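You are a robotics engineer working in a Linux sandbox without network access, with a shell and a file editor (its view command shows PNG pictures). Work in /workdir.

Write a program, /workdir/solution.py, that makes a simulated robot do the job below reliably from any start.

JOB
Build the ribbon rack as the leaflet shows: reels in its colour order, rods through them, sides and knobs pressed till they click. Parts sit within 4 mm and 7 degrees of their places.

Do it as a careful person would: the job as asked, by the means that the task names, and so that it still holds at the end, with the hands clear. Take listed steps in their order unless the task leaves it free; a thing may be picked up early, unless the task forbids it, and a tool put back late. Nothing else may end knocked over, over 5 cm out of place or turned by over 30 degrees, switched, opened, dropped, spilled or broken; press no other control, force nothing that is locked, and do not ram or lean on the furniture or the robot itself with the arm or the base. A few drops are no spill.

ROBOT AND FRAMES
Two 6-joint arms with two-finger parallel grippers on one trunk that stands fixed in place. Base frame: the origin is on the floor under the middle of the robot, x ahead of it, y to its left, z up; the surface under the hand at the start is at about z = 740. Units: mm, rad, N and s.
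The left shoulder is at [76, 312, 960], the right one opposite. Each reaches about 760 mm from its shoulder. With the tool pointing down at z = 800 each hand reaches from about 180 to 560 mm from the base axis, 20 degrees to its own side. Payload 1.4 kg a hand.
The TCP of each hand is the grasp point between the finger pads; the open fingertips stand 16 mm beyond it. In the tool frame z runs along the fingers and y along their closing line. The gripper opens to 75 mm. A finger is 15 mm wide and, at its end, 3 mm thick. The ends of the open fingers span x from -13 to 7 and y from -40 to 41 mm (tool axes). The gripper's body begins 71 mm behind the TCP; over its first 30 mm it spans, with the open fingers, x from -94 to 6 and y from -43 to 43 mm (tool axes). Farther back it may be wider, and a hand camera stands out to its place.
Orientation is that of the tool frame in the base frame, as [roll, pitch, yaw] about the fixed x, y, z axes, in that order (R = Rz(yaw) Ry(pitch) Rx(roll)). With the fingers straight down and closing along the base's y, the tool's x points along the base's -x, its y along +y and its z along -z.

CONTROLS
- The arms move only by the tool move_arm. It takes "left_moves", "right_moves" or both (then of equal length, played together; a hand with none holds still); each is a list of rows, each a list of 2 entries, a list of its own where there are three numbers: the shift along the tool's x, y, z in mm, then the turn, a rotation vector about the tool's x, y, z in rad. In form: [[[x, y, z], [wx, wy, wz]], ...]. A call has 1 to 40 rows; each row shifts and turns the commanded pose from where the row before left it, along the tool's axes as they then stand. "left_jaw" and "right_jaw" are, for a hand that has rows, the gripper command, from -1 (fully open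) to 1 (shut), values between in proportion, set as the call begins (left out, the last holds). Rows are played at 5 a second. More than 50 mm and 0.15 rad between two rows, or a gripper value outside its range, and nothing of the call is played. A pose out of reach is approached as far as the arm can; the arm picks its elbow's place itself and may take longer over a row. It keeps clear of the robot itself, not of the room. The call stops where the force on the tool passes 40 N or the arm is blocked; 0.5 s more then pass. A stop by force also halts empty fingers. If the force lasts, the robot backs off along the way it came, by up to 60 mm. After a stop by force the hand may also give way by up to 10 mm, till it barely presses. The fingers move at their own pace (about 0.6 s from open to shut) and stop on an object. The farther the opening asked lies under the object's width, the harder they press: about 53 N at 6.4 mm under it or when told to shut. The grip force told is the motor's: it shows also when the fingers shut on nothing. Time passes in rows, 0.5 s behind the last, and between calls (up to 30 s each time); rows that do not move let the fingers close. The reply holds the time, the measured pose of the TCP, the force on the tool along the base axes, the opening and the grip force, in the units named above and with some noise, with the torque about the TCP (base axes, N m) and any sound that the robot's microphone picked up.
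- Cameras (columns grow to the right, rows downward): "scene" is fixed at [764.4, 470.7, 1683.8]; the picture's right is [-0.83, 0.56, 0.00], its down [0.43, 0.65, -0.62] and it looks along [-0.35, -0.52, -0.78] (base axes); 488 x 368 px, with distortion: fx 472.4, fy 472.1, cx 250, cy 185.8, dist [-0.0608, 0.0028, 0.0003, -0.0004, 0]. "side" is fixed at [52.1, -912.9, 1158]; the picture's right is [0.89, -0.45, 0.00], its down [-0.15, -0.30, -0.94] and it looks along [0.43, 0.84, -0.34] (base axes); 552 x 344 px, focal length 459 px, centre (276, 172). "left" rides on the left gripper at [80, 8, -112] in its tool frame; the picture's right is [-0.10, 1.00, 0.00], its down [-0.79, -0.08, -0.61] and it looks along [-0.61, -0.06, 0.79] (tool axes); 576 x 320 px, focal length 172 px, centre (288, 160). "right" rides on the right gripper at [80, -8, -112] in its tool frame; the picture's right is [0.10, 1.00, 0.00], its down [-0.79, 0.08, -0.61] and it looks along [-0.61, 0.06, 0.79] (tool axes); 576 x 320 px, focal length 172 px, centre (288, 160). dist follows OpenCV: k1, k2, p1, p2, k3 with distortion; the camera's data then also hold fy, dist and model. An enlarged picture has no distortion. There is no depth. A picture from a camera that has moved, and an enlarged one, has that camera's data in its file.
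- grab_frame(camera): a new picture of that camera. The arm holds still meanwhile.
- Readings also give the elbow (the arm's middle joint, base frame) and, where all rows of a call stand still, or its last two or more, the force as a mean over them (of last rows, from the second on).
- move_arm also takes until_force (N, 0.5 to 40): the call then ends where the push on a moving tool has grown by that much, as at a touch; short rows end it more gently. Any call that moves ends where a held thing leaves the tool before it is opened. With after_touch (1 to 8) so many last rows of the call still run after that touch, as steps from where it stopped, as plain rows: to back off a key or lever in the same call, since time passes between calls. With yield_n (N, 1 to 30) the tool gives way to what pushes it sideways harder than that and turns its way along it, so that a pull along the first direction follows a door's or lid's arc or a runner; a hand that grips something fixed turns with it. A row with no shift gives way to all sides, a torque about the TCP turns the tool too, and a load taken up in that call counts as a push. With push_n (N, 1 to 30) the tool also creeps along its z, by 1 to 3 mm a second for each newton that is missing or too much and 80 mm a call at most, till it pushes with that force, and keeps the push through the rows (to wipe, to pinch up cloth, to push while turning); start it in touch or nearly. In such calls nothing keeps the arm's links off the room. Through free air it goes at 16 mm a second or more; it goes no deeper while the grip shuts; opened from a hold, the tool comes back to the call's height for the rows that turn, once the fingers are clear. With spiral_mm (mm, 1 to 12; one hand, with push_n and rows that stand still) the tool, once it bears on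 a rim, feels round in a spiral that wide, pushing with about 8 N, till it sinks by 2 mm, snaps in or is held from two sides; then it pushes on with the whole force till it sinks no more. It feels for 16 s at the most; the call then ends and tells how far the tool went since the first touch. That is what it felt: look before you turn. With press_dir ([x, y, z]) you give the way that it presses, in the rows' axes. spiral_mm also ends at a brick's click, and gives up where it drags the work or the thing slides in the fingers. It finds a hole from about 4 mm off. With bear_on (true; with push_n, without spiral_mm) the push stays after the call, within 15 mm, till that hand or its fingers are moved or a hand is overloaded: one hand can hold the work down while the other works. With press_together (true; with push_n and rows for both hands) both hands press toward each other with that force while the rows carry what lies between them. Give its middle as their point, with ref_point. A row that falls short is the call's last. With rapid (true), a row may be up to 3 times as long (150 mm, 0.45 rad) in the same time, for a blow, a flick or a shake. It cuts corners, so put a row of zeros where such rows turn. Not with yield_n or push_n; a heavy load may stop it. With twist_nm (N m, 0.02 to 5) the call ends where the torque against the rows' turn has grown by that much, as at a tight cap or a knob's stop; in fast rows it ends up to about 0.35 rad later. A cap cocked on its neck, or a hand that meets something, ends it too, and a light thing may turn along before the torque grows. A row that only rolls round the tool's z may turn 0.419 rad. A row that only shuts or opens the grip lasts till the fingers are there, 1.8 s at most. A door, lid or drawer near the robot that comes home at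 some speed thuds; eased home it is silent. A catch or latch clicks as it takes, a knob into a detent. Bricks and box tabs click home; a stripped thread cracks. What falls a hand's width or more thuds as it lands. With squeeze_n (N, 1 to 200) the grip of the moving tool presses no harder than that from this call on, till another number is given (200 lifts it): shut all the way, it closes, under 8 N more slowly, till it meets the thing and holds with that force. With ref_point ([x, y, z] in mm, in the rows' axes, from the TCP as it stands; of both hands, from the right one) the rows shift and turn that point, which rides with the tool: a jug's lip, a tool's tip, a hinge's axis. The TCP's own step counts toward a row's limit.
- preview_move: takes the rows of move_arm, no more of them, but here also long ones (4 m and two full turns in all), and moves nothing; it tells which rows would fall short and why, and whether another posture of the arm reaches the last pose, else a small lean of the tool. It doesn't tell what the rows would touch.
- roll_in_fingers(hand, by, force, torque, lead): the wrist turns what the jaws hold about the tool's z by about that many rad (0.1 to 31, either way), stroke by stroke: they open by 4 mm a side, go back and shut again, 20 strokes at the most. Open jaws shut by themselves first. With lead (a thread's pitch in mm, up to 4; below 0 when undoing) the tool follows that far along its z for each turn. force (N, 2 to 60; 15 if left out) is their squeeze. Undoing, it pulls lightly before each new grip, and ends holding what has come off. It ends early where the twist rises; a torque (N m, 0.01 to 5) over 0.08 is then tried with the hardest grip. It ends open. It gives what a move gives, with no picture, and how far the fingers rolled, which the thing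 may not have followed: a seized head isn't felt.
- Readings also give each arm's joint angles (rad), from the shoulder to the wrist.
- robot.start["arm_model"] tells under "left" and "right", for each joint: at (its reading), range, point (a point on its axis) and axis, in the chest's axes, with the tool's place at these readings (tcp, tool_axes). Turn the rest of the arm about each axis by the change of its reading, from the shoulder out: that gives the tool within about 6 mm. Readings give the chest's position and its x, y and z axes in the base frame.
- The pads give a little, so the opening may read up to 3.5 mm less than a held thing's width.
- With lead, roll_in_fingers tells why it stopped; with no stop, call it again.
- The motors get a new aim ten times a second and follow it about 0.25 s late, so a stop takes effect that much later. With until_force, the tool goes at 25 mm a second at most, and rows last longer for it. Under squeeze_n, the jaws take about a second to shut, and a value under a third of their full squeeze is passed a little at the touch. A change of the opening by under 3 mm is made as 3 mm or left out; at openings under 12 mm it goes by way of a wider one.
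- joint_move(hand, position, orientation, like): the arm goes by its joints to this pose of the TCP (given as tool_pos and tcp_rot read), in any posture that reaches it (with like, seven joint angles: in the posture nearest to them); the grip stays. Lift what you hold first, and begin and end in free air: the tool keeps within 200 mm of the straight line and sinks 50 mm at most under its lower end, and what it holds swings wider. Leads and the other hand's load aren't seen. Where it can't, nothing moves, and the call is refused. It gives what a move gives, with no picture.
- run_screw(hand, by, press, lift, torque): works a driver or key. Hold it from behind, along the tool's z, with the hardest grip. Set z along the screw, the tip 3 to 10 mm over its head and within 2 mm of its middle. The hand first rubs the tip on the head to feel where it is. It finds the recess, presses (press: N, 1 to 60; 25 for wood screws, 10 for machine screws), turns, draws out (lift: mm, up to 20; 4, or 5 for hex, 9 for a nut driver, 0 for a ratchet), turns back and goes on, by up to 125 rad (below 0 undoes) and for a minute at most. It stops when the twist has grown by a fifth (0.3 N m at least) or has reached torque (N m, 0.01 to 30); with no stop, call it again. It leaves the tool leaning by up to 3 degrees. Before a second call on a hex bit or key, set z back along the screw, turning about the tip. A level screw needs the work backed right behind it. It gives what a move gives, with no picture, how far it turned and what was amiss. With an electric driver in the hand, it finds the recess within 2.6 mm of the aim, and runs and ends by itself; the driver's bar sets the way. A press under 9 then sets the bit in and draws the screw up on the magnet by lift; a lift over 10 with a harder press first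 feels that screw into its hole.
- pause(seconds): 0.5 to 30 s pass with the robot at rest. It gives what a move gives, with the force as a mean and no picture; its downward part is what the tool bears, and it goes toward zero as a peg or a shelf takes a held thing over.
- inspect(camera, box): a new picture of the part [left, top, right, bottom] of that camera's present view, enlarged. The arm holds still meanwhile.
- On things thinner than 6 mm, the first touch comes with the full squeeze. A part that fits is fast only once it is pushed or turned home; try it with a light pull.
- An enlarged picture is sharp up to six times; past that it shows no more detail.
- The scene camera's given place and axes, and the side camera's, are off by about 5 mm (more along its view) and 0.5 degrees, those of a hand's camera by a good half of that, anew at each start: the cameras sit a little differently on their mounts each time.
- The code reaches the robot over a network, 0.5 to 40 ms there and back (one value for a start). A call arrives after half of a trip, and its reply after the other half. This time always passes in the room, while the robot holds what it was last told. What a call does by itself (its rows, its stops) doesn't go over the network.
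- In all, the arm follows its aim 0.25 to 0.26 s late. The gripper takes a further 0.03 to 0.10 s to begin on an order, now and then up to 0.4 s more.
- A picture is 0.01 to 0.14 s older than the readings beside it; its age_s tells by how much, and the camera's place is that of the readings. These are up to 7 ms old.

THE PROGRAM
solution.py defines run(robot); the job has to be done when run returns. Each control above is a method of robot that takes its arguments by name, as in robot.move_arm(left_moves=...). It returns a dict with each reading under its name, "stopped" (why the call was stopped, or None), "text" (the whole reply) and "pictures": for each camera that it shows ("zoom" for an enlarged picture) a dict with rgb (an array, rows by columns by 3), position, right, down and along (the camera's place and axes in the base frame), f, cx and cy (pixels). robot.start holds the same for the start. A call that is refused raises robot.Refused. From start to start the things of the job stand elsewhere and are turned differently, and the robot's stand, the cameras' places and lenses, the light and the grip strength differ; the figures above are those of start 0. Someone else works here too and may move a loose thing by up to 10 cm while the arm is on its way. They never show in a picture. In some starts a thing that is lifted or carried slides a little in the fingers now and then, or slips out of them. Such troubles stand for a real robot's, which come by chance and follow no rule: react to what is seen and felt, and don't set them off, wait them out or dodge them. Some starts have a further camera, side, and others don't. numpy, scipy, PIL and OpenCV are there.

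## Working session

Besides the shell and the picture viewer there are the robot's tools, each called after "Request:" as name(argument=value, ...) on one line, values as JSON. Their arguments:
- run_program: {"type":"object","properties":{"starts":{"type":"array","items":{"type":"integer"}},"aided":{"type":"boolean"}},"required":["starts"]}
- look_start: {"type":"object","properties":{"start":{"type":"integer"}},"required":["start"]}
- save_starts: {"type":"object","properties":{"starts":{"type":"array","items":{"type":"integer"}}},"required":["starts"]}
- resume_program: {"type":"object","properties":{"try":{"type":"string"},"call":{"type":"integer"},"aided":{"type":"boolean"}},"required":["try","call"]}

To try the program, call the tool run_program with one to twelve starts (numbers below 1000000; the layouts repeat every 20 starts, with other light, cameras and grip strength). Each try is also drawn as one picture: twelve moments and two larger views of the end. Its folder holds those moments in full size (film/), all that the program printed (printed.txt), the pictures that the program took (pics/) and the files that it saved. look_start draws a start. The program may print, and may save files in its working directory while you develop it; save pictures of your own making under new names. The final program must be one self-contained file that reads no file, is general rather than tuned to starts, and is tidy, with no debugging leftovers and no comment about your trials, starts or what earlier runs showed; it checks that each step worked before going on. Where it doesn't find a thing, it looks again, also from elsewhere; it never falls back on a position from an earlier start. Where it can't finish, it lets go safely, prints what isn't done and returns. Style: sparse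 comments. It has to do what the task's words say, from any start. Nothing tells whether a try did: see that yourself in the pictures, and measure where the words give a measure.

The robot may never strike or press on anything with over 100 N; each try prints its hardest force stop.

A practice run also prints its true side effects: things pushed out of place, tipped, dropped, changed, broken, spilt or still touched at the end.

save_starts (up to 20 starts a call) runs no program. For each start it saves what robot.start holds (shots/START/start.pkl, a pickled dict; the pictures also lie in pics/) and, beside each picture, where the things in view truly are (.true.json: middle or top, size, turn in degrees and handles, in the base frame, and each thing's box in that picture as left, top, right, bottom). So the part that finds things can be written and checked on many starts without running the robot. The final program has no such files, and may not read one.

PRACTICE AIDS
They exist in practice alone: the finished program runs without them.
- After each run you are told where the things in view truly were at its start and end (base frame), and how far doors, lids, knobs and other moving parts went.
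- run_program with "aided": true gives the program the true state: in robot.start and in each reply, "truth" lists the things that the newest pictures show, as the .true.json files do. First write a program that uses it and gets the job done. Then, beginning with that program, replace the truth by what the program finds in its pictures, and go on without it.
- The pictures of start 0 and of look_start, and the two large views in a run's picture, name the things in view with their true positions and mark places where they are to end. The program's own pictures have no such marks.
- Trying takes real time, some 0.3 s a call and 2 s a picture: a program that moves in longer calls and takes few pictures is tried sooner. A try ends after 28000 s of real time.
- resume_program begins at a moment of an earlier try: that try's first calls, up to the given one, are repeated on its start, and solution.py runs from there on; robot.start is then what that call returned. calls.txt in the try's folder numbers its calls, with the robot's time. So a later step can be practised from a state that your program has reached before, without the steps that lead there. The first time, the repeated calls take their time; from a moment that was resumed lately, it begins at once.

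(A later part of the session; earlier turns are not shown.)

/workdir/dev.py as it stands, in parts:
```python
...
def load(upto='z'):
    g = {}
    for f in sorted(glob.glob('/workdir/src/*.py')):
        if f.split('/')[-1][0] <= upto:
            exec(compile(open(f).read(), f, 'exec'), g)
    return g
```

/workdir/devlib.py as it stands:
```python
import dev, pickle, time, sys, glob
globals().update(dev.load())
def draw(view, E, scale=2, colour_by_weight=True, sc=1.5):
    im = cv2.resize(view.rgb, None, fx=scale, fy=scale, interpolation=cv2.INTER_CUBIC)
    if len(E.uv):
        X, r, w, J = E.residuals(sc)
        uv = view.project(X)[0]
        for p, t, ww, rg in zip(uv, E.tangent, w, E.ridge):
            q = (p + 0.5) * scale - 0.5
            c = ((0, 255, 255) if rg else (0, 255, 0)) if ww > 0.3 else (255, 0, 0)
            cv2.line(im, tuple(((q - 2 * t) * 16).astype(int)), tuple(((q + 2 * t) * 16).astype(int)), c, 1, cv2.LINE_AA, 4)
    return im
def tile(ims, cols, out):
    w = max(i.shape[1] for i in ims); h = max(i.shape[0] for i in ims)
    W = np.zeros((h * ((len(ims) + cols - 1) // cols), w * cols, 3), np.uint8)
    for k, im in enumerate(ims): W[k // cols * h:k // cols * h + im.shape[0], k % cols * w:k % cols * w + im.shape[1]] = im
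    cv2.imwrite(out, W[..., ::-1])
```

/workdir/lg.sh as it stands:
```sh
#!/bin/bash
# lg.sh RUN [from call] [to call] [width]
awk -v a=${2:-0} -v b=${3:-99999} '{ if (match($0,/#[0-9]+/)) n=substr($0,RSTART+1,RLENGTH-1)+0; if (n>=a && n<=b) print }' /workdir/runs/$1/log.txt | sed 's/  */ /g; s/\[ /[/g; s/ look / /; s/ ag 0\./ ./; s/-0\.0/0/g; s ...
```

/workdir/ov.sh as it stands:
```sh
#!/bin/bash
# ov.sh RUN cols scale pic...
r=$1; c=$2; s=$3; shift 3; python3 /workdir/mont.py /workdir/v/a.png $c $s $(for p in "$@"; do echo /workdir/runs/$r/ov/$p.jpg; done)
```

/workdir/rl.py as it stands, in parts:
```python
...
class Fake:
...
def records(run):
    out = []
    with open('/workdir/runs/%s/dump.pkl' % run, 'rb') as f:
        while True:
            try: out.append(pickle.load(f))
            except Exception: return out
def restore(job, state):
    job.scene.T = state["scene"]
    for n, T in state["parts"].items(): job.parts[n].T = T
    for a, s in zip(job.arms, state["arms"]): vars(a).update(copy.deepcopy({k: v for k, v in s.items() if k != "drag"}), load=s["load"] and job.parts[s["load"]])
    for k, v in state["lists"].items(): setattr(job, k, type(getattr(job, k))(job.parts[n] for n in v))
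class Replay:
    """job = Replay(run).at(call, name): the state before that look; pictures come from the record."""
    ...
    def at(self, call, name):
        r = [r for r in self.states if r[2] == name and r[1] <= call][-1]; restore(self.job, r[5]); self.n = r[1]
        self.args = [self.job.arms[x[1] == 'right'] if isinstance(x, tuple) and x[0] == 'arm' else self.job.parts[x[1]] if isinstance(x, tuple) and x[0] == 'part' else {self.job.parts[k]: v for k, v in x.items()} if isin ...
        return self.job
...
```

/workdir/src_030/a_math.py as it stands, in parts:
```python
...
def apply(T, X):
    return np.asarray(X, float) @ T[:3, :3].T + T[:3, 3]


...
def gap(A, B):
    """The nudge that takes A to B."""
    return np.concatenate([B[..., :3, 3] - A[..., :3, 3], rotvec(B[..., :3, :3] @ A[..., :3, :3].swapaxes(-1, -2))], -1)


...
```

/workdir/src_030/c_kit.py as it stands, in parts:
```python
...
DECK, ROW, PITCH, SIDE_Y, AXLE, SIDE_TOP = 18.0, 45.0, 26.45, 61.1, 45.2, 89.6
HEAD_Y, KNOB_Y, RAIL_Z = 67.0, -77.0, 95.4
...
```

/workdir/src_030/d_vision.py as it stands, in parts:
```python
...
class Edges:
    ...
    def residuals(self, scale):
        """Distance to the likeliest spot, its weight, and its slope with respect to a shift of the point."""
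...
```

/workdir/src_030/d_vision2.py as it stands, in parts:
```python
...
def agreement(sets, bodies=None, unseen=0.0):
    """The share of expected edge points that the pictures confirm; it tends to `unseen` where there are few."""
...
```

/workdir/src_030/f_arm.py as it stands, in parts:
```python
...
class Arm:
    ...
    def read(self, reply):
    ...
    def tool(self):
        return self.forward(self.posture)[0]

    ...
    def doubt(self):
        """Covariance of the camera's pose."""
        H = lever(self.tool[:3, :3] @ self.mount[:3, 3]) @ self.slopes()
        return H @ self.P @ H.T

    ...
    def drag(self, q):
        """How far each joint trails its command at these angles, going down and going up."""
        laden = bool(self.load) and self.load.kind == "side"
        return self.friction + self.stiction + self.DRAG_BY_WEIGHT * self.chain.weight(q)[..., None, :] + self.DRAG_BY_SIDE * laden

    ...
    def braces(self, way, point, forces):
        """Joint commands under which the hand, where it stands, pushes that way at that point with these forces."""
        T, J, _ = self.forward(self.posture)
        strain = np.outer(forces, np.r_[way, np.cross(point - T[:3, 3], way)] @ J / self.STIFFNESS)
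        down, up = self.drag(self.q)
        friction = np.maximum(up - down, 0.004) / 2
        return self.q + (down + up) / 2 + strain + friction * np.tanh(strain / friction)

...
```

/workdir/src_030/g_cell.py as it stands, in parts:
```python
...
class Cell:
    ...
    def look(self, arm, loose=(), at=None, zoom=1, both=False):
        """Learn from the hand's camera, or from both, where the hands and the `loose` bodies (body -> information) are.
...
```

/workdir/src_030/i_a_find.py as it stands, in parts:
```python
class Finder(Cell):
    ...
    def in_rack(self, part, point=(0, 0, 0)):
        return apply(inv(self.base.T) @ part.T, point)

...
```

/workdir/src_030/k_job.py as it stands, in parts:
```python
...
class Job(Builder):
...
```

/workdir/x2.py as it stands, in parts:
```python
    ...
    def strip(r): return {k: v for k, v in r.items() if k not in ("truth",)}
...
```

```bash
cd /workdir && grep -n "know its way\|LOOK FAILED" runs/030_start77/log.txt runs/030_start60/log.txt | cut -c1-160; ./lg.sh 030_start77 698 99999 190 | head -130
```

```text
runs/030_start77/log.txt:625:    LOOK FAILED l p222 ag 0.34
runs/030_start77/log.txt:626:    SNAG the left hand does not know its way
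runs/030_start77/log.txt:630:  LOOK FAILED l p223 ag 0.37
runs/030_start77/log.txt:631:  SNAG the left hand does not know its way
runs/030_start77/log.txt:656:    LOOK FAILED l p234 ag 0.37
runs/030_start77/log.txt:657:    SNAG the left hand does not know its way
runs/030_start77/log.txt:661:  LOOK FAILED l p235 ag 0.34
runs/030_start77/log.txt:662:  SNAG the left hand does not know its way
runs/030_start77/log.txt:688:    LOOK FAILED l p246 ag 0.34
runs/030_start77/log.txt:689:    SNAG the left hand does not know its way
runs/030_start77/log.txt:693:  LOOK FAILED l p247 ag 0.35
runs/030_start77/log.txt:694:  SNAG the left hand does not know its way
runs/030_start77/log.txt:720:    LOOK FAILED l p258 ag 0.39
runs/030_start77/log.txt:721:    SNAG the left hand does not know its way
runs/030_start77/log.txt:725:  LOOK FAILED l p259 ag 0.31
runs/030_start77/log.txt:726:  SNAG the left hand does not know its way
runs/030_start77/log.txt:751:    LOOK FAILED l p270 ag 0.37
runs/030_start77/log.txt:752:    SNAG the left hand does not know its way
runs/030_start77/log.txt:763:END took 2710 cpu 243 {'joint_move': 28, 'move_arm': 2090, 'inspect': 149, 'grab_frame': 114, 'pause': 41} 1460.8 908 ['the right s
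runs/030_start60/log.txt:495:    LOOK FAILED l p175 ag 0.38
runs/030_start60/log.txt:496:    SNAG the left hand does not know its way
runs/030_start60/log.txt:505:    LOOK FAILED l p179 ag 0.39
runs/030_start60/log.txt:506:    SNAG the left hand does not know its way
runs/030_start60/log.txt:638:END took 2400 cpu 199 {'joint_move': 11, 'move_arm': 1910, 'inspect': 146, 'grab_frame': 71, 'pause': 12} 1254.3 761 ['the left sid
 #698 t1069 pick right knob right cost 8.4 w22 z[0 0.3 -1] rest [-90 152.9]
 #702 r p209 .75 d1 b0.90 | 0.77 [35.2 -199.9 10.8] r [0 1.6]
 #704 r p210 .74 d0.4 b0.89 | 0.64 [35.1 -200 10.8] r [0 0.4]
 settle x2 miss [0.3 -0.1 0.9] [-0.1 0 0.2]
 #709 r p211 .70 d0.7 b0.82 | 0.57 [34.1 -199.8 9.8] r [-0.6 1] slip 0.6
 #710 t1098 put_down right
 #712 r p212 .71 d1.1 b0.65 | 0.65 [-92.8 152.3 40.1] r [0.2 89.8] slip -0.2
 #714 r p213 .69 d0.6 b0.64 | 0.64 [-91 152.5 22.4] r [0.1 -89.9] slip -0.1
 #716 r p214 .66 d0.1 b0.55 | 0.66 [-91.2 152.4 9.2] r [-0.2 89.8] slip -0.2
 #719 r p215 .72 d0.4 b0.66 | 0.73 [-91.3 152.4 10.7] r [0.4 -89.6]
 #719 t1114 pick right knob right cost 4.6 w22 z[0.7 0 -0.7] rest None
 #722 r p216 .75 d0.8 b0.81 | 0.76 [-91.9 152.2 10.5] r [-0.3 89.7]
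 #724 r p217 .62 d0.8 b0.73 | 0.79 [-90.6 152.7 10.2] r [0.3 -89.7]
 settle x3 miss [-1.6 -1 -1.2] [-0.3 0.1 0.2]
 #730 r p218 .58 d0.5 b0.72 | 0.79 [-90.9 151.5 10.1] r [-0.3 89.2] slip 0
 #732 l p219 .77 d0.5 b0.86
 #732 t1133 set_knob right
 #734 r p220 .73 d1 b0.83 | 0.73 [-44.7 -123.3 67.1] r [0.6 0] slip 0 err [1.1 -2 0]
 #736 r p221 .75 d1 b0.91 | 0.19 [-44.6 -107 45.9] r [-0.5 0.3] slip 0
 LOOK FAILED l p222 .34
 SNAG the left hand does not know its way
#740 t1154 recover
#743 t1159 install right knob
 LOOK FAILED l p223 .37
 SNAG the left hand does not know its way
#746 t1159 recover
#749 t1164 install right knob
 #749 t1164 put_down right
 #752 r p224 .71 d1.6 b0.78 | 0.62 [-91.2 151 35.9] r [0.7 89.2] slip 0.3
 #754 r p225 .73 d0.3 b0.85 | 0.66 [-90 154.7 21] r [-0.1 -89.8] slip 0.2
 #756 r p226 .72 d0.1 b0.82 | 0.74 [-89.7 154.2 10] r [-0.1 -89.9] slip 0.2
 #759 r p227 .72 d0.4 b0.71 | 0.77 [-89.9 155.2 10.7] r [0 -89.3]
 #760 t1187 pick right knob right cost 4.6 w22 z[0.7 0 -0.7] rest None
 #763 r p228 .72 d0.3 b0.74 | 0.80 [-89.5 155 10.5] r [0 -89.2]
 #765 r p229 .61 d0.7 b0.73 | 0.78 [-89.3 155.6 10.7] r [0.3 -88.5]
 #768 r p230 .57 d0.3 b0.74 | 0.75 [-90 156.9 10.1] r [-0.1 -88.9] slip 0.5
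 #770 l p231 .78 d0.3 b0.88
 #770 t1198 set_knob right
 #772 r p232 .71 d0.7 b0.83 | 0.63 [-46.2 -121.7 65.2] r [0.7 0.3] slip -0.1
 #774 r p233 .74 d1 b0.91 | 0.17 [-43.5 -107.7 46.6] r [-0.4 0.6] slip 0.1
 LOOK FAILED l p234 .37
 SNAG the left hand does not know its way
#778 t1218 recover
#781 t1223 install right knob
 LOOK FAILED l p235 .34
 SNAG the left hand does not know its way
#784 t1223 recover
#787 t1229 install right knob
 #787 t1229 put_down right
 #790 r p236 .74 d1.1 b0.77 | 0.65 [-90.7 154 39.8] r [0.5 89.3] slip 0.3 | base [0.9 0.3 0.1] r [0 0 0.4]
 #792 r p237 .73 d0.3 b0.83 | 0.63 [-90.1 152.1 22] r [0 89.9] slip 0.1
 #794 r p238 .72 d0.4 b0.81 | 0.74 [-90.2 152.8 10.2] r [0.2 89.6] slip 0.2
 #797 r p239 .69 d1 b0.69 | 0.81 [-90.3 151.2 10.7] r [0 -89.6]
 #798 t1253 pick right knob right cost 4.6 w22 z[0.7 0 -0.7] rest None
 #801 r p240 .73 d0.4 b0.75 | 0.76 [-90.5 151.1 10.5] r [0.1 -89.9]
 #803 r p241 .62 d0.4 b0.71 | 0.78 [-89.5 151.6 10.6] r [0.1 -89.5]
 settle x3 miss [-0.1 0.4 0.7] [0.2 -0.2 0.4]
 #809 r p242 .58 d0.3 b0.76 | 0.68 [-90.2 152.3 10.1] r [0 89.9] slip 0.1
 #811 l p243 .77 d0.2 b0.81
 #811 t1271 set_knob right
 #813 r p244 .71 d1.1 b0.85 | 0.58 [-43.7 -121.4 64.5] r [0.6 0.2] slip -0.1
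 #815 r p245 .75 d1 b0.91 | 0.24 [-45.9 -105.8 44.9] r [-0.4 0.6] slip 0.2
 LOOK FAILED l p246 .34
 SNAG the left hand does not know its way
#819 t1291 recover
#822 t1296 install right knob
 LOOK FAILED l p247 .35
 SNAG the left hand does not know its way
#825 t1296 recover
#828 t1302 install right knob
 #828 t1302 put_down right
 #831 r p248 .74 d1.1 b0.82 | 0.57 [-91 153.5 39.2] r [0.2 89.6] slip 0
 #833 r p249 .75 d0.2 b0.83 | 0.65 [-91.8 153.4 21] r [-0.1 -89.8] slip 0.2
 #835 r p250 .72 d0.4 b0.80 | 0.72 [-90.8 153.1 10.1] r [0 89.9] slip 0.1
 #838 r p251 .70 d0.6 b0.70 | 0.81 [-91.3 153 10.6] r [-0.1 -89.5]
 #839 t1326 pick right knob right cost 4.6 w22 z[0.7 0 -0.7] rest None
 #842 r p252 .73 d0.5 b0.78 | 0.76 [-91.5 152.8 10.4] r [0 -89.8]
 #844 r p253 .61 d0.7 b0.72 | 0.74 [-90.3 153.3 10.2] r [0.1 -89.6]
 settle x1 miss [0.2 0 -0.2] [0.2 -0.3 0.1]
 #848 r p254 .57 d0.3 b0.71 | 0.74 [-90.8 153.3 10.1] r [0.2 -89.8] slip 0
 #850 l p255 .80 d0.2 b0.88
 #850 t1339 set_knob right
 #852 r p256 .70 d1.1 b0.85 | 0.60 [-43.1 -122.1 66.9] r [0.7 0.3] slip 0
 #854 r p257 .74 d0.6 b0.91 | 0.19 [-43.4 -106.4 45.2] r [-0.5 0.4] slip 0.2
 LOOK FAILED l p258 .39
 SNAG the left hand does not know its way
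#858 t1359 recover
#861 t1364 install right knob
 LOOK FAILED l p259 .31
 SNAG the left hand does not know its way
#864 t1364 recover
#867 t1370 install right knob
 #867 t1370 put_down right
 #870 r p260 .74 d0.9 b0.80 | 0.57 [-92.3 152.3 38.4] r [0.5 89.3] slip 0.4 | base [0.9 0.4 0.1] r [0 0 0.4]
 #872 r p261 .72 d0.1 b0.86 | 0.55 [-90.7 153.1 21.7] r [-0.2 -89.8] slip 0.3
 #874 r p262 .72 d0.4 b0.81 | 0.68 [-89.6 153.3 10] r [0.1 89.9] slip 0.3
 #877 r p263 .70 d0.4 b0.69 | 0.81 [-90.4 153.1 10.6] r [-0.1 -89.8]
 #878 t1393 pick right knob right cost 4.6 w22 z[0.7 0 -0.7] rest None
 #881 r p264 .73 d0.4 b0.75 | 0.80 [-90.5 153 10.4] r [-0.2 -89.3]
 #883 r p265 .62 d0.4 b0.70 | 0.77 [-89.5 153.4 10.3] r [0.1 -89.4]
 #886 r p266 .57 d0.3 b0.75 | 0.75 [-89.6 153.8 10.3] r [0 89.9] slip 0.2
 #888 l p267 .79 d0.2 b0.86
 #888 t1404 set_knob right
 #890 r p268 .73 d1.1 b0.85 | 0.60 [-44.3 -121.2 66.4] r [0.7 0.3] slip -0.1
 #892 r p269 .75 d1.3 b0.94 | 0.19 [-43.9 -107.6 46] r [-0.5 0.4] slip 0.1 | base [0.1 1.2 0.1] r [0 0 0.7]
 LOOK FAILED l p270 .37
 SNAG the left hand does not know its way
#896 t1424 wind_up
 #896 t1424 put_down right
 #899 r p271 .73 d1 b0.80 | 0.57 [-91.5 153.1 38.8] r [0 89.6] slip 0 | base [0.8 0.4 0.1] r [0 0 0.3]
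 #901 r p272 .72 d0.2 b0.81 | 0.55 [-88.9 154.8 22.3] r [-0.5 89.5] slip -0.2
 settle x1 miss [0.4 0.3 0.8] [0 -0.1 0.3]
 #904 r p273 .73 d0.3 b0.81 | 0.68 [-89.9 153.7 10.2] r [0.3 -89.6] slip -0.1
 #907 r p274 .70 d0.8 b0.69 | 0.84 [-90.3 153.4 10.6] r [-0.3 -89.5]
END took 2710 cpu 243 {'joint_move': 28, 'move_arm': 2090, 'inspect': 149, 'grab_frame': 114, 'pause': 41} 1460.8 908 ['the right side does not find its slot', 'the right side does not find 
```

```bash
cd /workdir && ./ov.sh 030_start77 1 1.0 222 221 && cat src/d_vision2.py
```

```text
def spread(shift, turn, about=(0, 0, 0)):
    """Information matrix of a nudge that is known to `shift` mm and `turn` rad at the offset `about`."""
    A = lever(about)
    return A.T @ np.diag(1 / np.r_[np.broadcast_to(shift, 3), np.broadcast_to(turn, 3)] ** 2) @ A


def in_axes(T, information):
    """An information matrix that is given in the axes of T, in the outer axes."""
    axes = np.kron(np.eye(2), T[:3, :3])
    return axes @ information @ axes.T


def fit(views, bodies, wanted, free, stages, riding=()):
    """Move the eyes and bodies in `free` (thing -> information matrix) till the edges lie on the pictures' edges.

    Bodies in `riding` (body -> eye or body) are carried along with that one. Returns the edges and the covariances.
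    """
    things, riding = list(free), dict(riding)
    slot = {t: slice(6 * i, 6 * i + 6) for i, t in enumerate(things)}
    moved = np.zeros(6 * len(things))
    prior = np.zeros((len(moved), len(moved)))
    for t in things:
        prior[slot[t], slot[t]] = free[t]
    for reach, scales in stages:
        sets = [Edges(v, bodies, wanted) for v in views]
        for E in sets:
            E.search(reach)
        for scale in np.repeat(scales, 2):
            H, g = prior.copy(), -prior @ moved
            for E in sets:
                X, miss, weight, slope = E.residuals(scale)
                A = np.zeros((len(X), len(moved)))

                def pull(thing, rows, sign):
                    if thing in slot:
                        A[rows, slot[thing]] += sign * np.hstack([slope[rows], np.cross(X[rows] - thing.T[:3, 3], slope[rows])])

                pull(E.view.eye, slice(None), -1)
                for b in np.unique(E.body):
                    pull(bodies[b], E.body == b, 1)
                    pull(riding.get(bodies[b]), E.body == b, 1)
                weight = weight / (1.5 * scale) ** 2
                H, g = H + (A.T * weight) @ A, g + (A.T * weight) @ miss
            step = np.linalg.solve(H, g)
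            moved += step
            for t in sorted(things, key=lambda t: isinstance(t, Eye)):
                before, t.T = t.T, nudged(t.T, step[slot[t]])
                for body, eye in riding.items():
                    if eye is t:
                        body.T = t.T @ inv(before) @ body.T
    C = np.linalg.inv(H)
    return sets, {t: C[slot[t], slot[t]] for t in things}


def agreement(sets, bodies=None, unseen=0.0):
    """The share of expected edge points that the pictures confirm; it tends to `unseen` where there are few."""
    hits = total = 0
    for E in sets:
        rows = ~E.faint & np.isin(E.body, [i for i, b in enumerate(E.bodies) if bodies is None or b in bodies])
        if rows.any():
            hits, total = hits + (E.residuals(1.5)[2][rows] > 0.3).sum(), total + rows.sum()
    return (hits + 6 * unseen) / (total + 6)


def scan(E, moves, blur=1.6, most=500):
    """Score of each rigid move (4 x 4, in the kit's frame) of the edge points."""
    rows = np.flatnonzero(~E.ridge & ~E.faint)
    if not len(rows):
        return np.zeros(len(moves))
    rows = rows[np.linspace(0, len(rows) - 1, min(most, len(rows))).astype(int)]
    soft = cv2.GaussianBlur(E.view.tone, (0, 0), blur)
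    slopes = np.stack(np.gradient(soft, axis=(1, 0)), -1).reshape(-1, 6) * 2.5 * blur
    size = np.linalg.norm(E.change[rows], axis=1)
    expect = (unit(E.change[rows])[:, :, None] * E.normal[rows][:, None]).reshape(-1, 6).astype(np.float32)
    X = np.c_[E.world()[0][rows], np.ones(len(rows))]
    scores = []
    for chunk in np.array_split(inv(E.view.eye.T) @ moves, len(moves) // 400 + 1):
        C = X @ chunk[:, :3].transpose(0, 2, 1)
        uv = np.rint(E.view.centre + E.view.f * C[..., :2] / np.maximum(C[..., 2:], 1)).astype(int)
        seen = E.view.inside(uv)
        got = slopes[(uv[..., 1] * E.view.size[0] + uv[..., 0]) * seen]
        along = (got * expect).sum(-1)
        alike = np.clip(along / (np.linalg.norm(got, axis=-1) + 0.03), 0, 1)
        scores.append((np.clip(along / (0.1 + 0.3 * size), 0, 1) * alike ** 2 * seen).mean(1))
    return np.concatenate(scores)


def turns_about(point, vectors):
    return pose(point, rot(vectors)) @ pose(-point)


def peaks(scores, places, apart, count):
    chosen = []
    for i in np.argsort(-scores)[:2000]:
        if all(norm(places[i] - places[j]) > apart for j in chosen):
            chosen.append(i)
            if len(chosen) == count:
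                break
    return chosen


WIDE = ((12, (7, 5, 3.5)), (6, (2.5, 1.7)), (4, (1.3, 1.0)))
NARROW = WIDE[1:]
```

View /workdir/v/a.png

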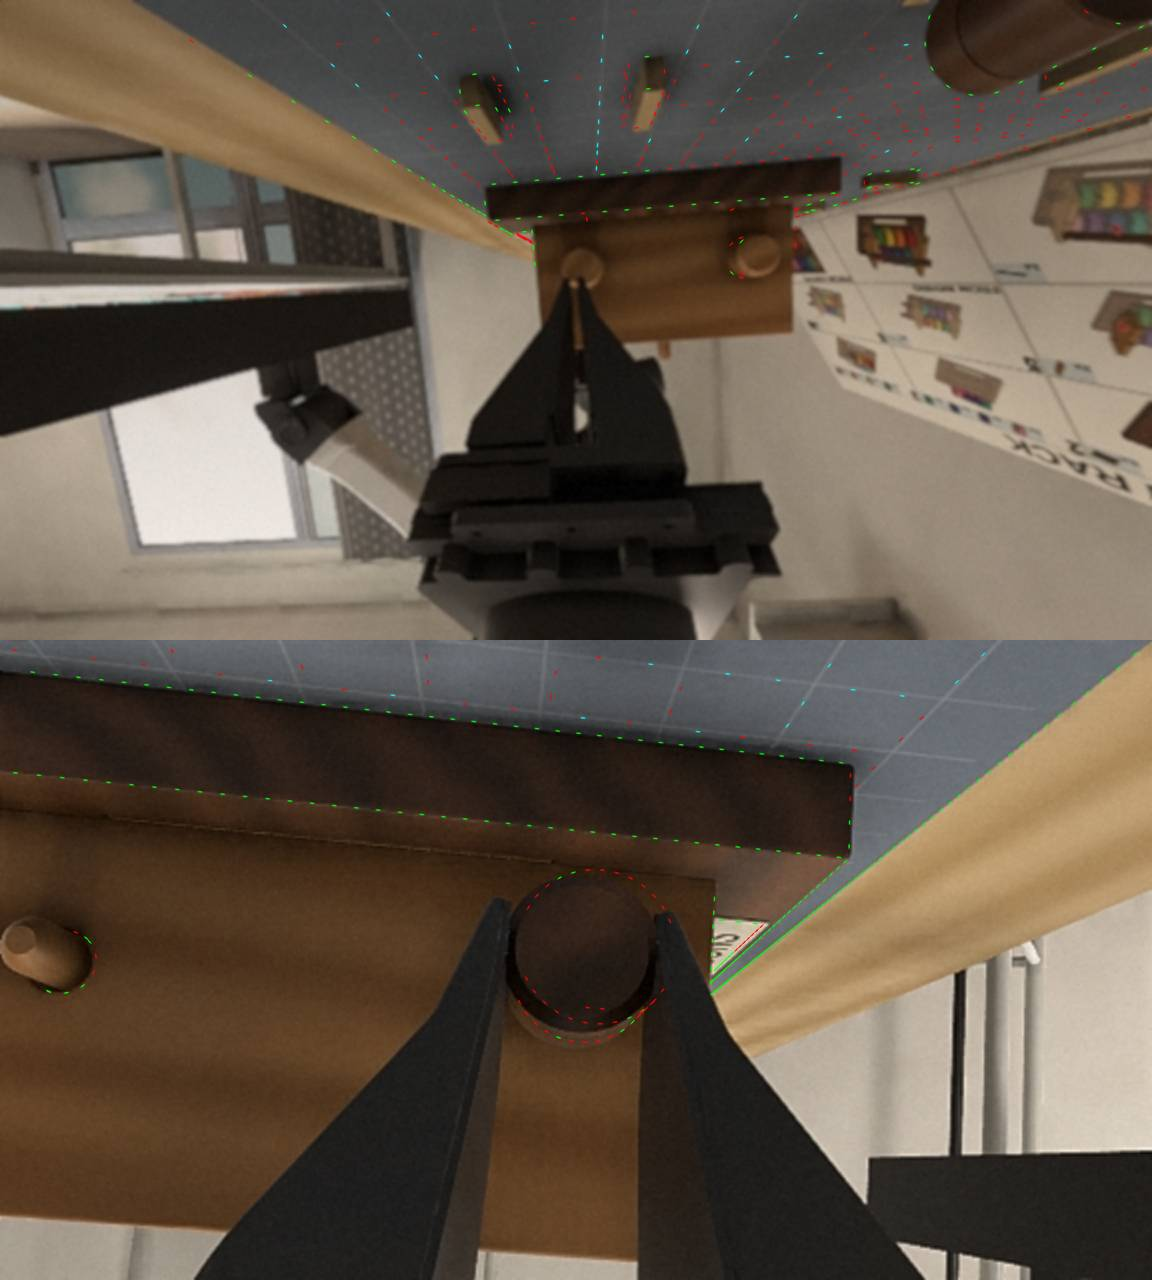

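```bash
cd /workdir && cat rl.py x24.py; cat src/d_vision3.py
```

```text
from devlib import *
import json
np.set_printoptions(suppress=True, linewidth=200, precision=1, floatmode="fixed")
def pic(path):
    d = json.load(open(path + '.json')); d['rgb'] = cv2.imread(path + '.png')[..., ::-1]; return d
def listing(run):
    return sorted(f[:-5] for f in glob.glob('/workdir/runs/%s/pics/*.json' % run))
class Fake:
    class Refused(Exception): pass
    def __init__(self, start): self.start = start
def job_at(run, call):
    run = '/workdir/runs/' + run
    state = pickle.load(open("%s/ck_%d.pkl" % (run, call), "rb")); robot = Fake(pickle.load(open(run + "/ck_start.pkl", "rb")))
    job = Job(robot); job.scene.T = state["scene"]
    for n, T in state["parts"].items(): job.parts[n].T = T
    for a, s in zip(job.arms, state["arms"]): vars(a).update({k: v for k, v in s.items() if k != "drag"}, load=s["load"] and job.parts[s["load"]])
    for k, v in state["lists"].items(): setattr(job, k, type(getattr(job, k))(job.parts[n] for n in v))
    return job
def records(run):
    out = []
    with open('/workdir/runs/%s/dump.pkl' % run, 'rb') as f:
        while True:
            try: out.append(pickle.load(f))
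            except Exception: return out
def restore(job, state):
    job.scene.T = state["scene"]
    for n, T in state["parts"].items(): job.parts[n].T = T
    for a, s in zip(job.arms, state["arms"]): vars(a).update(copy.deepcopy({k: v for k, v in s.items() if k != "drag"}), load=s["load"] and job.parts[s["load"]])
    for k, v in state["lists"].items(): setattr(job, k, type(getattr(job, k))(job.parts[n] for n in v))
class Replay:
    """job = Replay(run).at(call, name): the state before that look; pictures come from the record."""
    class Refused(Exception): pass
    def __init__(self, run):
        self.run, self.recs = run, records(run); self.start = pickle.load(open('/workdir/runs/%s/ck_start.pkl' % run, 'rb'))
        self.calls = {r[1]: r for r in self.recs if r[0] == 'call'}; self.states = [r for r in self.recs if r[0] == 'state']
        self.files = {}
        for f in listing(run):
            d = json.load(open(f + '.json')); self.files[self.key(d)] = f
        self.job = Job(self); self.kit0 = self.states[0][5]['kit']
    def key(self, d): return tuple(np.round([*d['position'], d['f'], d['cx'], d['cy'], d.get('age_s', 0)], 2))
    def at(self, call, name):
        r = [r for r in self.states if r[2] == name and r[1] <= call][-1]; restore(self.job, r[5]); self.n = r[1]
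        self.args = [self.job.arms[x[1] == 'right'] if isinstance(x, tuple) and x[0] == 'arm' else self.job.parts[x[1]] if isinstance(x, tuple) and x[0] == 'part' else {self.job.parts[k]: v for k, v in x.items()} if isinstance(x, dict) else x for x in r[3]]; self.kw = r[4]
        return self.job
    def next(self, camera, **kw):
        while True:
            self.n += 1; r = self.calls[self.n]
            if r[2] not in ('inspect', 'grab_frame'): raise StopIteration('no picture at %d' % self.n)
            if r[3]['camera'] == camera: break
        p = list(r[4]['pictures'].values())[0]; p = dict(p, rgb=cv2.imread(self.files[self.key(p)] + '.png')[..., ::-1])
        return dict(r[4], pictures={camera: p, 'zoom': p})
    grab_frame = inspect = next
    def truth(self, call, name):
        return [(np.array(t['centre']) - self.kit0, t.get('yaw'), t.get('tilt')) for t in self.calls[call][4].get('truth') or [] if t['name'] == name]
class Rerun(Replay):
    """Serves every recorded reply in turn, so that the same code can be stepped through."""
    def __getattr__(self, name):
        if name in ('move_arm', 'joint_move', 'pause'):
            def f(**kw):
                self.n += 1; r = self.calls[self.n]; assert r[2] == name, (self.n, r[2], name); return r[4]
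            return f
from rl import *
import devlib
G = Job.look.__globals__
_fit = G['fit']; last = {}
def fit2(*a, **k):
    out = _fit(*a, **k); last['sets'] = out[0]; return out
G['fit'] = fit2
for run in sys.argv[1:]:
    R = Replay(run); seen = set()
    for r in R.states:
        if r[2] != 'look' or (len(r[3]) > 3 and r[3][3] != 1): continue
        loads = [a['load'] for a in r[5]['arms']]
        key = (tuple(loads), len(r[5]['lists']['built']))
        if not any(l and ('reel' in l or 'side' in l) for l in loads) or key in seen or not r[5]['lists']['built']: continue
        if not loads[r[3][0][1] == 'right']: continue
        job = R.at(r[1], 'look'); arm = R.args[0]
        if norm(arm.load.at[:2]) > 110: continue
        seen.add(key)
        try: job.look(*R.args, **R.kw)
        except (Snag, StopIteration) as e: print(r[1], 'failed'); continue
        reels = [b for b in job.built if b.kind == 'reel']
        sets = [Edges(E.view, E.bodies, reels) for E in last['sets']]
        for E in sets: E.search(4)
        print(run[-2:], r[1], arm.load.name[:6], ' '.join('%s %.2f' % (b.name[:2], agreement(sets, [b], 0.6)) for b in reels))
def locate(view, bodies, wanted, doubt, riding=()):
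    """Find the eye when it may be turned by `doubt` rad from where it is thought to be."""
    eye, start = view.eye, view.eye.T
    held = {body: inv(start) @ body.T for body in riding}
    step = max(2.4 / view.f, doubt / 12)
    steps = np.arange(-doubt, doubt + 1e-6, step)
    turns = lattice(steps, steps, np.linspace(-0.7, 0.7, 2 * int(doubt / 0.04) + 3) * doubt) @ start[:3, :3].T
    moves = turns_about(start[:3, 3], turns)
    scores = scan(Edges(view, bodies, wanted, grid=False), moves, max(1.6, 0.6 * step * view.f))
    found = []
    for i in peaks(scores, turns, 3 * step, 3):
        eye.T = inv(moves[i]) @ start
        for body, T in held.items():
            body.T = eye.T @ T
        sets, _ = fit([view], bodies, wanted, {eye: spread(15, 0.1)}, WIDE, dict.fromkeys(riding, eye))
        found.append((agreement(sets), eye.T))
        if found[-1][0] > 0.55:
            break
    score, eye.T = max(found, key=lambda f: f[0])
    for body, T in held.items():
        body.T = eye.T @ T
    return score


def find_kit(picture, bodies, height, cell=8, half=480):
    """The kit's pose in the base frame, the camera's in the kit's, and how well the picture bears them out."""
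    camera = camera_pose(picture)
    view = View(picture, Eye(camera))
    xs, ys = np.arange(-half, 900 + half, cell), np.arange(-600 - half, 600 + half, cell)
    uv, depth = view.project(lattice(xs, ys, [height + 10]).reshape(len(xs), len(ys), 3))
    uv = np.where(depth[..., None] > 100, uv, -1e3).astype(np.float32)
    plan = cv2.remap(cv2.GaussianBlur(view.tone, (0, 0), 1.2), uv[..., 0], uv[..., 1], cv2.INTER_LINEAR,
                     borderValue=view.tone.mean((0, 1)).tolist())
    span = np.arange(-half, half + 1, cell)
    spots = lattice(span, span, [0])
    drawn = tone(cast(bodies, 5000 * EZ, spots - 5000 * EZ)[2]).reshape(len(span), len(span), 3)
    within = (np.abs(spots[:, :2] - (np.mean(MAT_X), 0)) < (np.ptp(MAT_X) / 2 + 25, MAT_Y[1] + 25)).all(1)
    within = within.reshape(len(span), -1).astype(np.float32)
    plan, drawn = plan @ HUE, cv2.GaussianBlur(drawn, (0, 0), 0.8) @ HUE
    guesses = []
    for yaw in range(0, 360, 4):
        M = cv2.getRotationMatrix2D((half / cell, half / cell), yaw, 1)
        mask = cv2.warpAffine(within, M, within.shape)[..., None]
        turned = cv2.warpAffine(drawn, M, within.shape)
        match = cv2.matchTemplate(plan, (turned - (turned * mask).sum((0, 1)) / mask.sum()) * mask, cv2.TM_CCORR)
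        i, j = np.unravel_index(match.argmax(), match.shape)
        guesses.append((match.max(), pose((xs[i] + half, ys[j] + half, height)) @ turn(EZ, yaw)))
    found = []
    for _, guess in sorted(guesses, key=lambda g: -g[0])[:2]:
        view.eye.T = inv(guess) @ camera
        found.append((locate(view, bodies, bodies, 0.025), view.eye.T))
    score, eye = max(found, key=lambda f: f[0])
    kit = camera @ inv(eye)
    return pose(kit[:3, 3], swing(kit[:3, 2], EZ) @ kit[:3, :3]), eye, score
```

```bash
cd /workdir && for d in runs/030_*; do echo "$d: $(grep -o 'look [lr] p[0-9]* ag 0\.[0-4][0-9]' $d/log.txt | awk '{printf "%s%s:%s ", $2,$3,$5}')"; done
cat > x26.py <<'E'
from rl import *
G = Job.look.__globals__
_fit = G['fit']; log = []
def fit2(views, *a, **k):
    out = _fit(views, *a, **k); log.append((out[0], views[0].eye.T.copy())); return out
G['fit'] = fit2
def parts(sets):
    E = sets[0]; w = E.residuals(1.5)[2] > 0.3; out = []
    for b in np.unique(E.body):
        for ridge in (0, 1):
            rows = (E.body == b) & ~E.faint & (E.ridge == ridge)
            if rows.sum() > 3: out.append('%s%s %d/%d' % (E.bodies[b].name, '#' * ridge, w[rows].sum(), rows.sum()))
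    return ', '.join(out)
run = sys.argv[1]; R = Replay(run)
for call in map(int, sys.argv[2:]):
    job = R.at(call, 'look'); arm = R.args[0]; log.clear(); T0 = arm.tool @ arm.mount
    print('doubt', np.sqrt(np.diag(arm.doubt())) * (1, 1, 1, 57, 57, 57), 'eye', T0[:3, 3])
    try: job.look(*R.args, **R.kw)
    except (Snag, StopIteration) as e: print('failed', e)
    for sets, T in log: print(call, '%.2f' % agreement(sets), gap(T0, T) * (1, 1, 1, 57, 57, 57), parts(sets))
E
python3 x26.py 030_start77 739 777
```

```text
runs/030_start60: rp173:0.48 lp176:0.41 rp185:0.48 rp186:0.46 lp190:0.41 rp205:0.49 lp210:0.47 lp211:0.44 
runs/030_start61: 
runs/030_start63: lp181:0.47 
runs/030_start65: lp211:0.48 
runs/030_start68: lp163:0.38 lp182:0.40 lp183:0.49 lp184:0.47 
runs/030_start70: lp163:0.49 
runs/030_start72: 
runs/030_start75: 
runs/030_start76: 
runs/030_start77: lp97:0.47 lp192:0.49 
runs/030_start78: 
runs/030_start79: 
doubt [1.4 1.2 1.3 0.3 0.3 0.3] eye [-42.2 265.1  49.8]
failed the left hand does not know its way
739 0.32 [ 0.8  0.4  0.7  0.2  0.0 -0.4] mat 40/85, mat# 24/163, base 30/52, left side 4/7, left rod 1/6, left knob 7/10
739 0.30 [ 0.7  0.4  1.6  0.6 -0.0 -0.5] mat 41/85, mat# 19/161, base 26/50, left side 3/6, left rod 1/6, left knob 6/9
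739 0.32 [ 1.8 -5.0  1.7  0.7  0.1 -1.0] mat 36/85, mat# 31/161, base 30/52, left side 3/5, left rod 0/6, left knob 2/8
739 0.31 [ 0.5 -0.2 -0.0  0.1  0.4 -0.1] mat 42/89, mat# 22/158, base 30/53, left side 4/7, left rod 2/6, left knob 1/12
739 0.30 [ 0.7  0.4  1.6  0.6 -0.0 -0.5] mat 41/85, mat# 19/161, base 26/50, left side 3/6, left rod 1/6, left knob 6/9
739 0.36 [ 1.2 -0.6  0.9  0.1  0.0 -0.3] mat 39/86, mat# 38/163, base 29/52, left side 3/6, left rod 2/6, left knob 7/9
739 0.34 [ 1.6 -1.0  1.1  0.2 -0.0 -0.5] mat 39/87, mat# 32/163, base 29/52, left side 3/6, left rod 2/6, left knob 8/9
739 0.34 [ 2.3 -0.6  1.7  0.5 -0.0 -0.9] mat 36/86, mat# 34/163, base 28/52, left side 3/5, left rod 1/6, left knob 8/9
739 0.33 [ 1.1 -0.6  0.6  0.0  0.3 -0.1] mat 40/86, mat# 33/160, base 26/53, left side 3/6, left rod 2/6, left knob 3/9
739 0.34 [ 1.6 -1.0  1.1  0.2 -0.0 -0.6] mat 39/87, mat# 32/163, base 28/52, left side 3/5, left rod 2/6, left knob 8/9
doubt [1.4 1.2 1.3 0.3 0.3 0.3] eye [-40.7 264.3  51.4]
failed the left hand does not know its way
777 0.37 [ 0.3  0.2  0.3  0.0  0.1 -0.1] mat 42/87, mat# 34/162, base 36/52, left side 4/5, left rod 0/6, left knob 4/9
777 0.38 [ 0.7  0.6  1.5  0.5  0.0 -0.4] mat 44/88, mat# 35/162, base 36/52, left side 4/5, left rod 0/6, left knob 4/9
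777 0.37 [ 1.7  0.2  1.4  0.6  0.1 -0.9] mat 42/87, mat# 35/164, base 38/52, left side 4/6, left rod 1/6, left knob 3/8
777 0.39 [ 0.8  0.6  0.9  0.2  0.1 -0.3] mat 43/85, mat# 39/162, base 36/51, left side 4/5, left rod 1/6, left knob 4/9
777 0.38 [ 0.8  0.7  1.5  0.5  0.0 -0.4] mat 43/85, mat# 37/163, base 36/52, left side 4/5, left rod 0/6, left knob 4/9
777 0.36 [ 0.6  0.0  0.5 -0.0 -0.0 -0.2] mat 44/87, mat# 34/162, base 30/52, left side 4/5, left rod 0/6, left knob 5/9
777 0.36 [ 0.9  0.4  1.0  0.1 -0.0 -0.3] mat 44/87, mat# 33/162, base 31/52, left side 4/5, left rod 0/6, left knob 5/9
777 0.36 [ 2.0  0.1  1.9  0.7  0.0 -0.9] mat 42/86, mat# 33/164, base 34/51, left side 6/8, left rod 0/6, left knob 3/6
777 0.37 [ 1.1  0.5  1.3  0.3 -0.0 -0.4] mat 43/87, mat# 36/162, base 32/52, left side 4/5, left rod 0/6, left knob 5/9
777 0.37 [ 1.0  0.7  1.6  0.4 -0.1 -0.4] mat 43/87, mat# 36/163, base 34/52, left side 4/5, left rod 0/6, left knob 4/7
```

```bash
cd /workdir && grep -n "blocked" runs/030_start61/log.txt | cut -c1-200; ./lg.sh 030_start61 535 592 210; cat x22.py
```

```text
425:      #490 move_arm heard: snap|stops so far: 1|stopped in row 3 (left hand): the arm was blocked; the commanded pose is now the measured one
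522:      #554 move_arm stops so far: 2|stopped in row 3 (left hand): the arm was blocked; the commanded pose is now the measured one
573:      #587 move_arm stops so far: 3|stopped in row 3 (left hand): the arm was blocked; the commanded pose is now the measured one
662:      #647 move_arm stops so far: 4|stopped in row 3 (left hand): the arm was blocked; the commanded pose is now the measured one
712:      #679 move_arm stops so far: 5|stopped in row 3 (left hand): the arm was blocked; the commanded pose is now the measured one
802:      #740 move_arm stops so far: 6|stopped in row 3 (left hand): the arm was blocked; the commanded pose is now the measured one
853:      #773 move_arm stops so far: 7|stopped in row 3 (left hand): the arm was blocked; the commanded pose is now the measured one
968:      #848 move_arm stops so far: 8|stopped in row 3 (left hand): the arm was blocked; the commanded pose is now the measured one
1019:      #881 move_arm stops so far: 9|stopped in row 3 (left hand): the arm was blocked; the commanded pose is now the measured one
1143:      #961 move_arm stops so far: 10|stopped in row 3 (left hand): the arm was blocked; the commanded pose is now the measured one
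 #535 move_arm stops so far: 1
 #536 r p158 .73 d0.7 b0.67 | 0.59 [45.2 -107.7 45.3] r [-0.5 -0.2] slip 0.1 | base [0.2 0.1 0] r [0 0 0.4]
 #537 move_arm stops so far: 1
 #538 move_arm stops so far: 1
 #539 l p159 .64 d1.7 b0.88
 #540 move_arm stops so far: 1
 #541 l p160 .58 d1 b0.64 | base [0.4 -1.1 0] r [0 0 0.2]
 #542 move_arm stops so far: 1
 #543 move_arm stops so far: 1
 #544 l p161 .55 d0.4 b0.60
 #545 move_arm stops so far: 1
 #546 move_arm stops so far: 1
 #547 r p162 .78 d0.4 b0.81 | 0.67 [43.2 -103.4 42.4] r [-0.7 -0.1] slip 0.1 err [0 -2.3 0.7]
 #548 move_arm stops so far: 1
 settle x1 miss [0.4 -1.4 0.2] [-0.1 -0.2 -0.3]
 #549 r p163 .80 d0.6 b0.79 | 0.86 [45.5 -97.6 44.9] r [-0.3 -0.1] slip 0.2 err [0.8 -2.7 1.1]
 #550 move_arm stops so far: 1
 steer x1 miss [0.9 0.1 0.7] [-0.1 -0.1 -0.2]
 #551 r p164 .81 d0.4 b0.87 | 0.88 [46 -87.6 46.2] r [0.4 0] slip -0.3 err [0.2 -2.6 0.8]
 #552 move_arm stops so far: 1
 #552 t936 press
 #553 move_arm stops so far: 1
 push right F [4.5 -8.1 -1.6] at [44.6 -86.7 56.7] left F [-1.1 8.7 -0.7] at [45.6 87.3 51.8]
 #554 move_arm stops so far: 2|stopped in row 3 (left hand): the arm was blocked; the commanded pose is now the measured one
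 #555 joint_move stops so far: 2
 #556 joint_move stops so far: 2
 push right F [0 -0.5 0.7] at [44.6 -87.2 56.2] left F [-0.5 0.3 -0.5] at [43.9 88.3 50.5]
 SNAG the left knob does not click
#556 t941 recover
 #557 pause stops so far: 2
 #558 joint_move stops so far: 2
 #559 joint_move stops so far: 2
 #560 move_arm stops so far: 2
 #561 move_arm stops so far: 2
 #562 move_arm stops so far: 2
#562 t950 install left knob
 #564 l p165 .61 d1.4 b0.69
 #564 t950 set_knob right
 #565 move_arm stops so far: 2
 #566 r p166 .65 d1.4 b0.67 | 0.55 [45.5 -123.4 64.5] r [0.2 0.3] slip 0
 #567 move_arm stops so far: 2
 #568 r p167 .78 d1.1 b0.76 | 0.75 [46 -104.3 47] r [-0.3 -0.1] slip 0.2 err [0.2 -2.2 0]
 #569 move_arm stops so far: 2
 #570 move_arm stops so far: 2
 #571 l p168 .64 d1.7 b0.88
 #572 move_arm stops so far: 2
 #573 l p169 .58 d0.9 b0.60
 #574 move_arm stops so far: 2
 #575 move_arm stops so far: 2
 #576 l p170 .53 d0.3 b0.61
 #577 move_arm stops so far: 2
 #578 move_arm stops so far: 2
 #579 r p171 .81 d0.7 b0.85 | 0.80 [44.7 -101.6 44.8] r [-0.4 0] slip 0.2 err [0.6 -2.5 0.2] | base [-0.3 -3 0] r [0 0 0.3]
 #580 move_arm stops so far: 2
 #581 move_arm stops so far: 2
 settle x2 miss [0.5 -0.1 0.3] [0.1 -0.2 -0.1]
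 #582 r p172 .80 d0.2 b0.83 | 0.88 [45.6 -96.8 45.3] r [0 0.2] slip 0.1 err [0.7 -2.3 0.7]
 #583 move_arm stops so far: 2
 steer x1 miss [0.1 0.4 -0.6] [-0.2 -0.1 -0.2]
 #584 r p173 .77 d0.4 b0.79 | 0.86 [45.3 -87.9 44.9] r [0.2 0.1] slip -0.4 err [0 -1.9 1.1]
 #585 move_arm stops so far: 2
 #585 t978 press
 #586 move_arm stops so far: 2
 push right F [6.9 -9.7 -2] at [45 -86.6 55.7] left F [-0.7 9.7 -2.4] at [44.9 86.4 49.8]
 #587 move_arm stops so far: 3|stopped in row 3 (left hand): the arm was blocked; the commanded pose is now the measured one
 #588 joint_move stops so far: 3
 #589 joint_move stops so far: 3
 push right F [-0.6 -0.4 -0.1] at [44.9 -87.3 55.3] left F [-0.4 0.2 0.6] at [43.3 87.5 48.3]
 SNAG the left knob does not click
#589 t983 recover
 #590 pause stops so far: 3
 #591 joint_move stops so far: 3
 #592 joint_move stops so far: 3
from rl import *
# trace of the load (or tool) in the rack's frame from the readings: RUN arm from to
run, k, a, b = sys.argv[1], int(sys.argv[2] == 'r'), int(sys.argv[3]), int(sys.argv[4])
recs = records(run); calls = {r[1]: r for r in recs if r[0] == 'call'}; states = [r for r in recs if r[0] == 'state']
job = Job(Fake(pickle.load(open('/workdir/runs/%s/ck_start.pkl' % run, 'rb')))); arm = job.arms[k]
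s = [r for r in states if r[1] <= b][-1]; restore(job, s[5])
for n in range(a, b):
    if calls[n][2] in ('inspect', 'grab_frame'): continue
    for x in job.arms: x.read(calls[n][4])
    T = inv(job.base.T) @ arm.tool
    print(n, calls[n][2], 'tool', T[:3, 3], 'z', np.round(T[:3, 2], 2).tolist(), 'load', arm.load and (T @ arm.grip)[:3, 3], 'F', arm.force, 'open', arm.opening)
```

```bash
cd /workdir && cat > x27.py <<'E'
from rl import *
# joint errors during presses: RUN...
for run in sys.argv[1:]:
    recs = records(run); calls = {r[1]: r for r in recs if r[0] == 'call'}
    log = open('/workdir/runs/%s/log.txt' % run).read().split('\n')
    states = [r for r in recs if r[0] == 'state']
    job = Job(Fake(pickle.load(open('/workdir/runs/%s/ck_start.pkl' % run, 'rb'))))
    for i, l in enumerate(log):
        if l.strip().endswith(' press'):
            n = int(l.split()[0][1:]); s = [r for r in states if r[1] <= n][-1]; restore(job, s[5])
            if not job.arms[1].load or job.arms[1].load.kind != 'knob': continue
            for m in range(s[1], n + 1):
                for x in job.arms: x.read(calls[m][4])
            a = job.arms[0]; way = -job.base.T[:3, 1]; head = apply(job.base.T, (job.in_rack(job.arms[1].load)[0], HEAD_Y, AXLE))
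            br = a.braces(way, head, (8, 14, 19, 23, 27, 30))
            print(run[-2:], n, 'q', np.round(a.q, 2).tolist(), 'toolz', np.round(a.tool[:3, 2], 2).tolist(), 'room', np.round(np.minimum(a.q - a.chain.range[:, 0], a.chain.range[:, 1] - a.q), 2).tolist())
            q0 = a.q.copy(); print('    drag', (a.drag(a.q) * 1000).round().tolist(), 'aim-q', (a.aim - a.q) * 1000)
            for k in range(1, 7):
                r = calls[n + k]
                if r[2] != 'move_arm': break
                a.read(r[4]); t = r[4]['text']
                print('    ', k, 'aim-q0', (br[k - 1] - q0) * 1000, 'q-q0', (a.q - q0) * 1000, 'F', a.force, 'M', r[4]['left_moment'], 'snap' * ('snap' in t), 'BLOCK' * ('blocked' in t), 't', r[4]['t'])
                if 'snap' in t: break
            if run.endswith('61') and n > 600: break
E
python3 x27.py 030_start61 030_start63 030_start65 030_start75
```

```text
Traceback (most recent call last):
  File "/workdir/x27.py", line 13, in <module>
    for x in job.arms: x.read(calls[m][4])
                       ~~~~~~^^^^^^^^^^^^^
  File "/workdir/src/f_arm.py", line 37, in read
    told = {key: np.array(reply[f"{self.name}_{key}"], float) for key in ("tool_pos", "tcp_rot", "joint angles", "wrist_force")}
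                          ~~~~~^^^^^^^^^^^^^^^^^^^^^^
KeyError: 'left_tool_pos'
```

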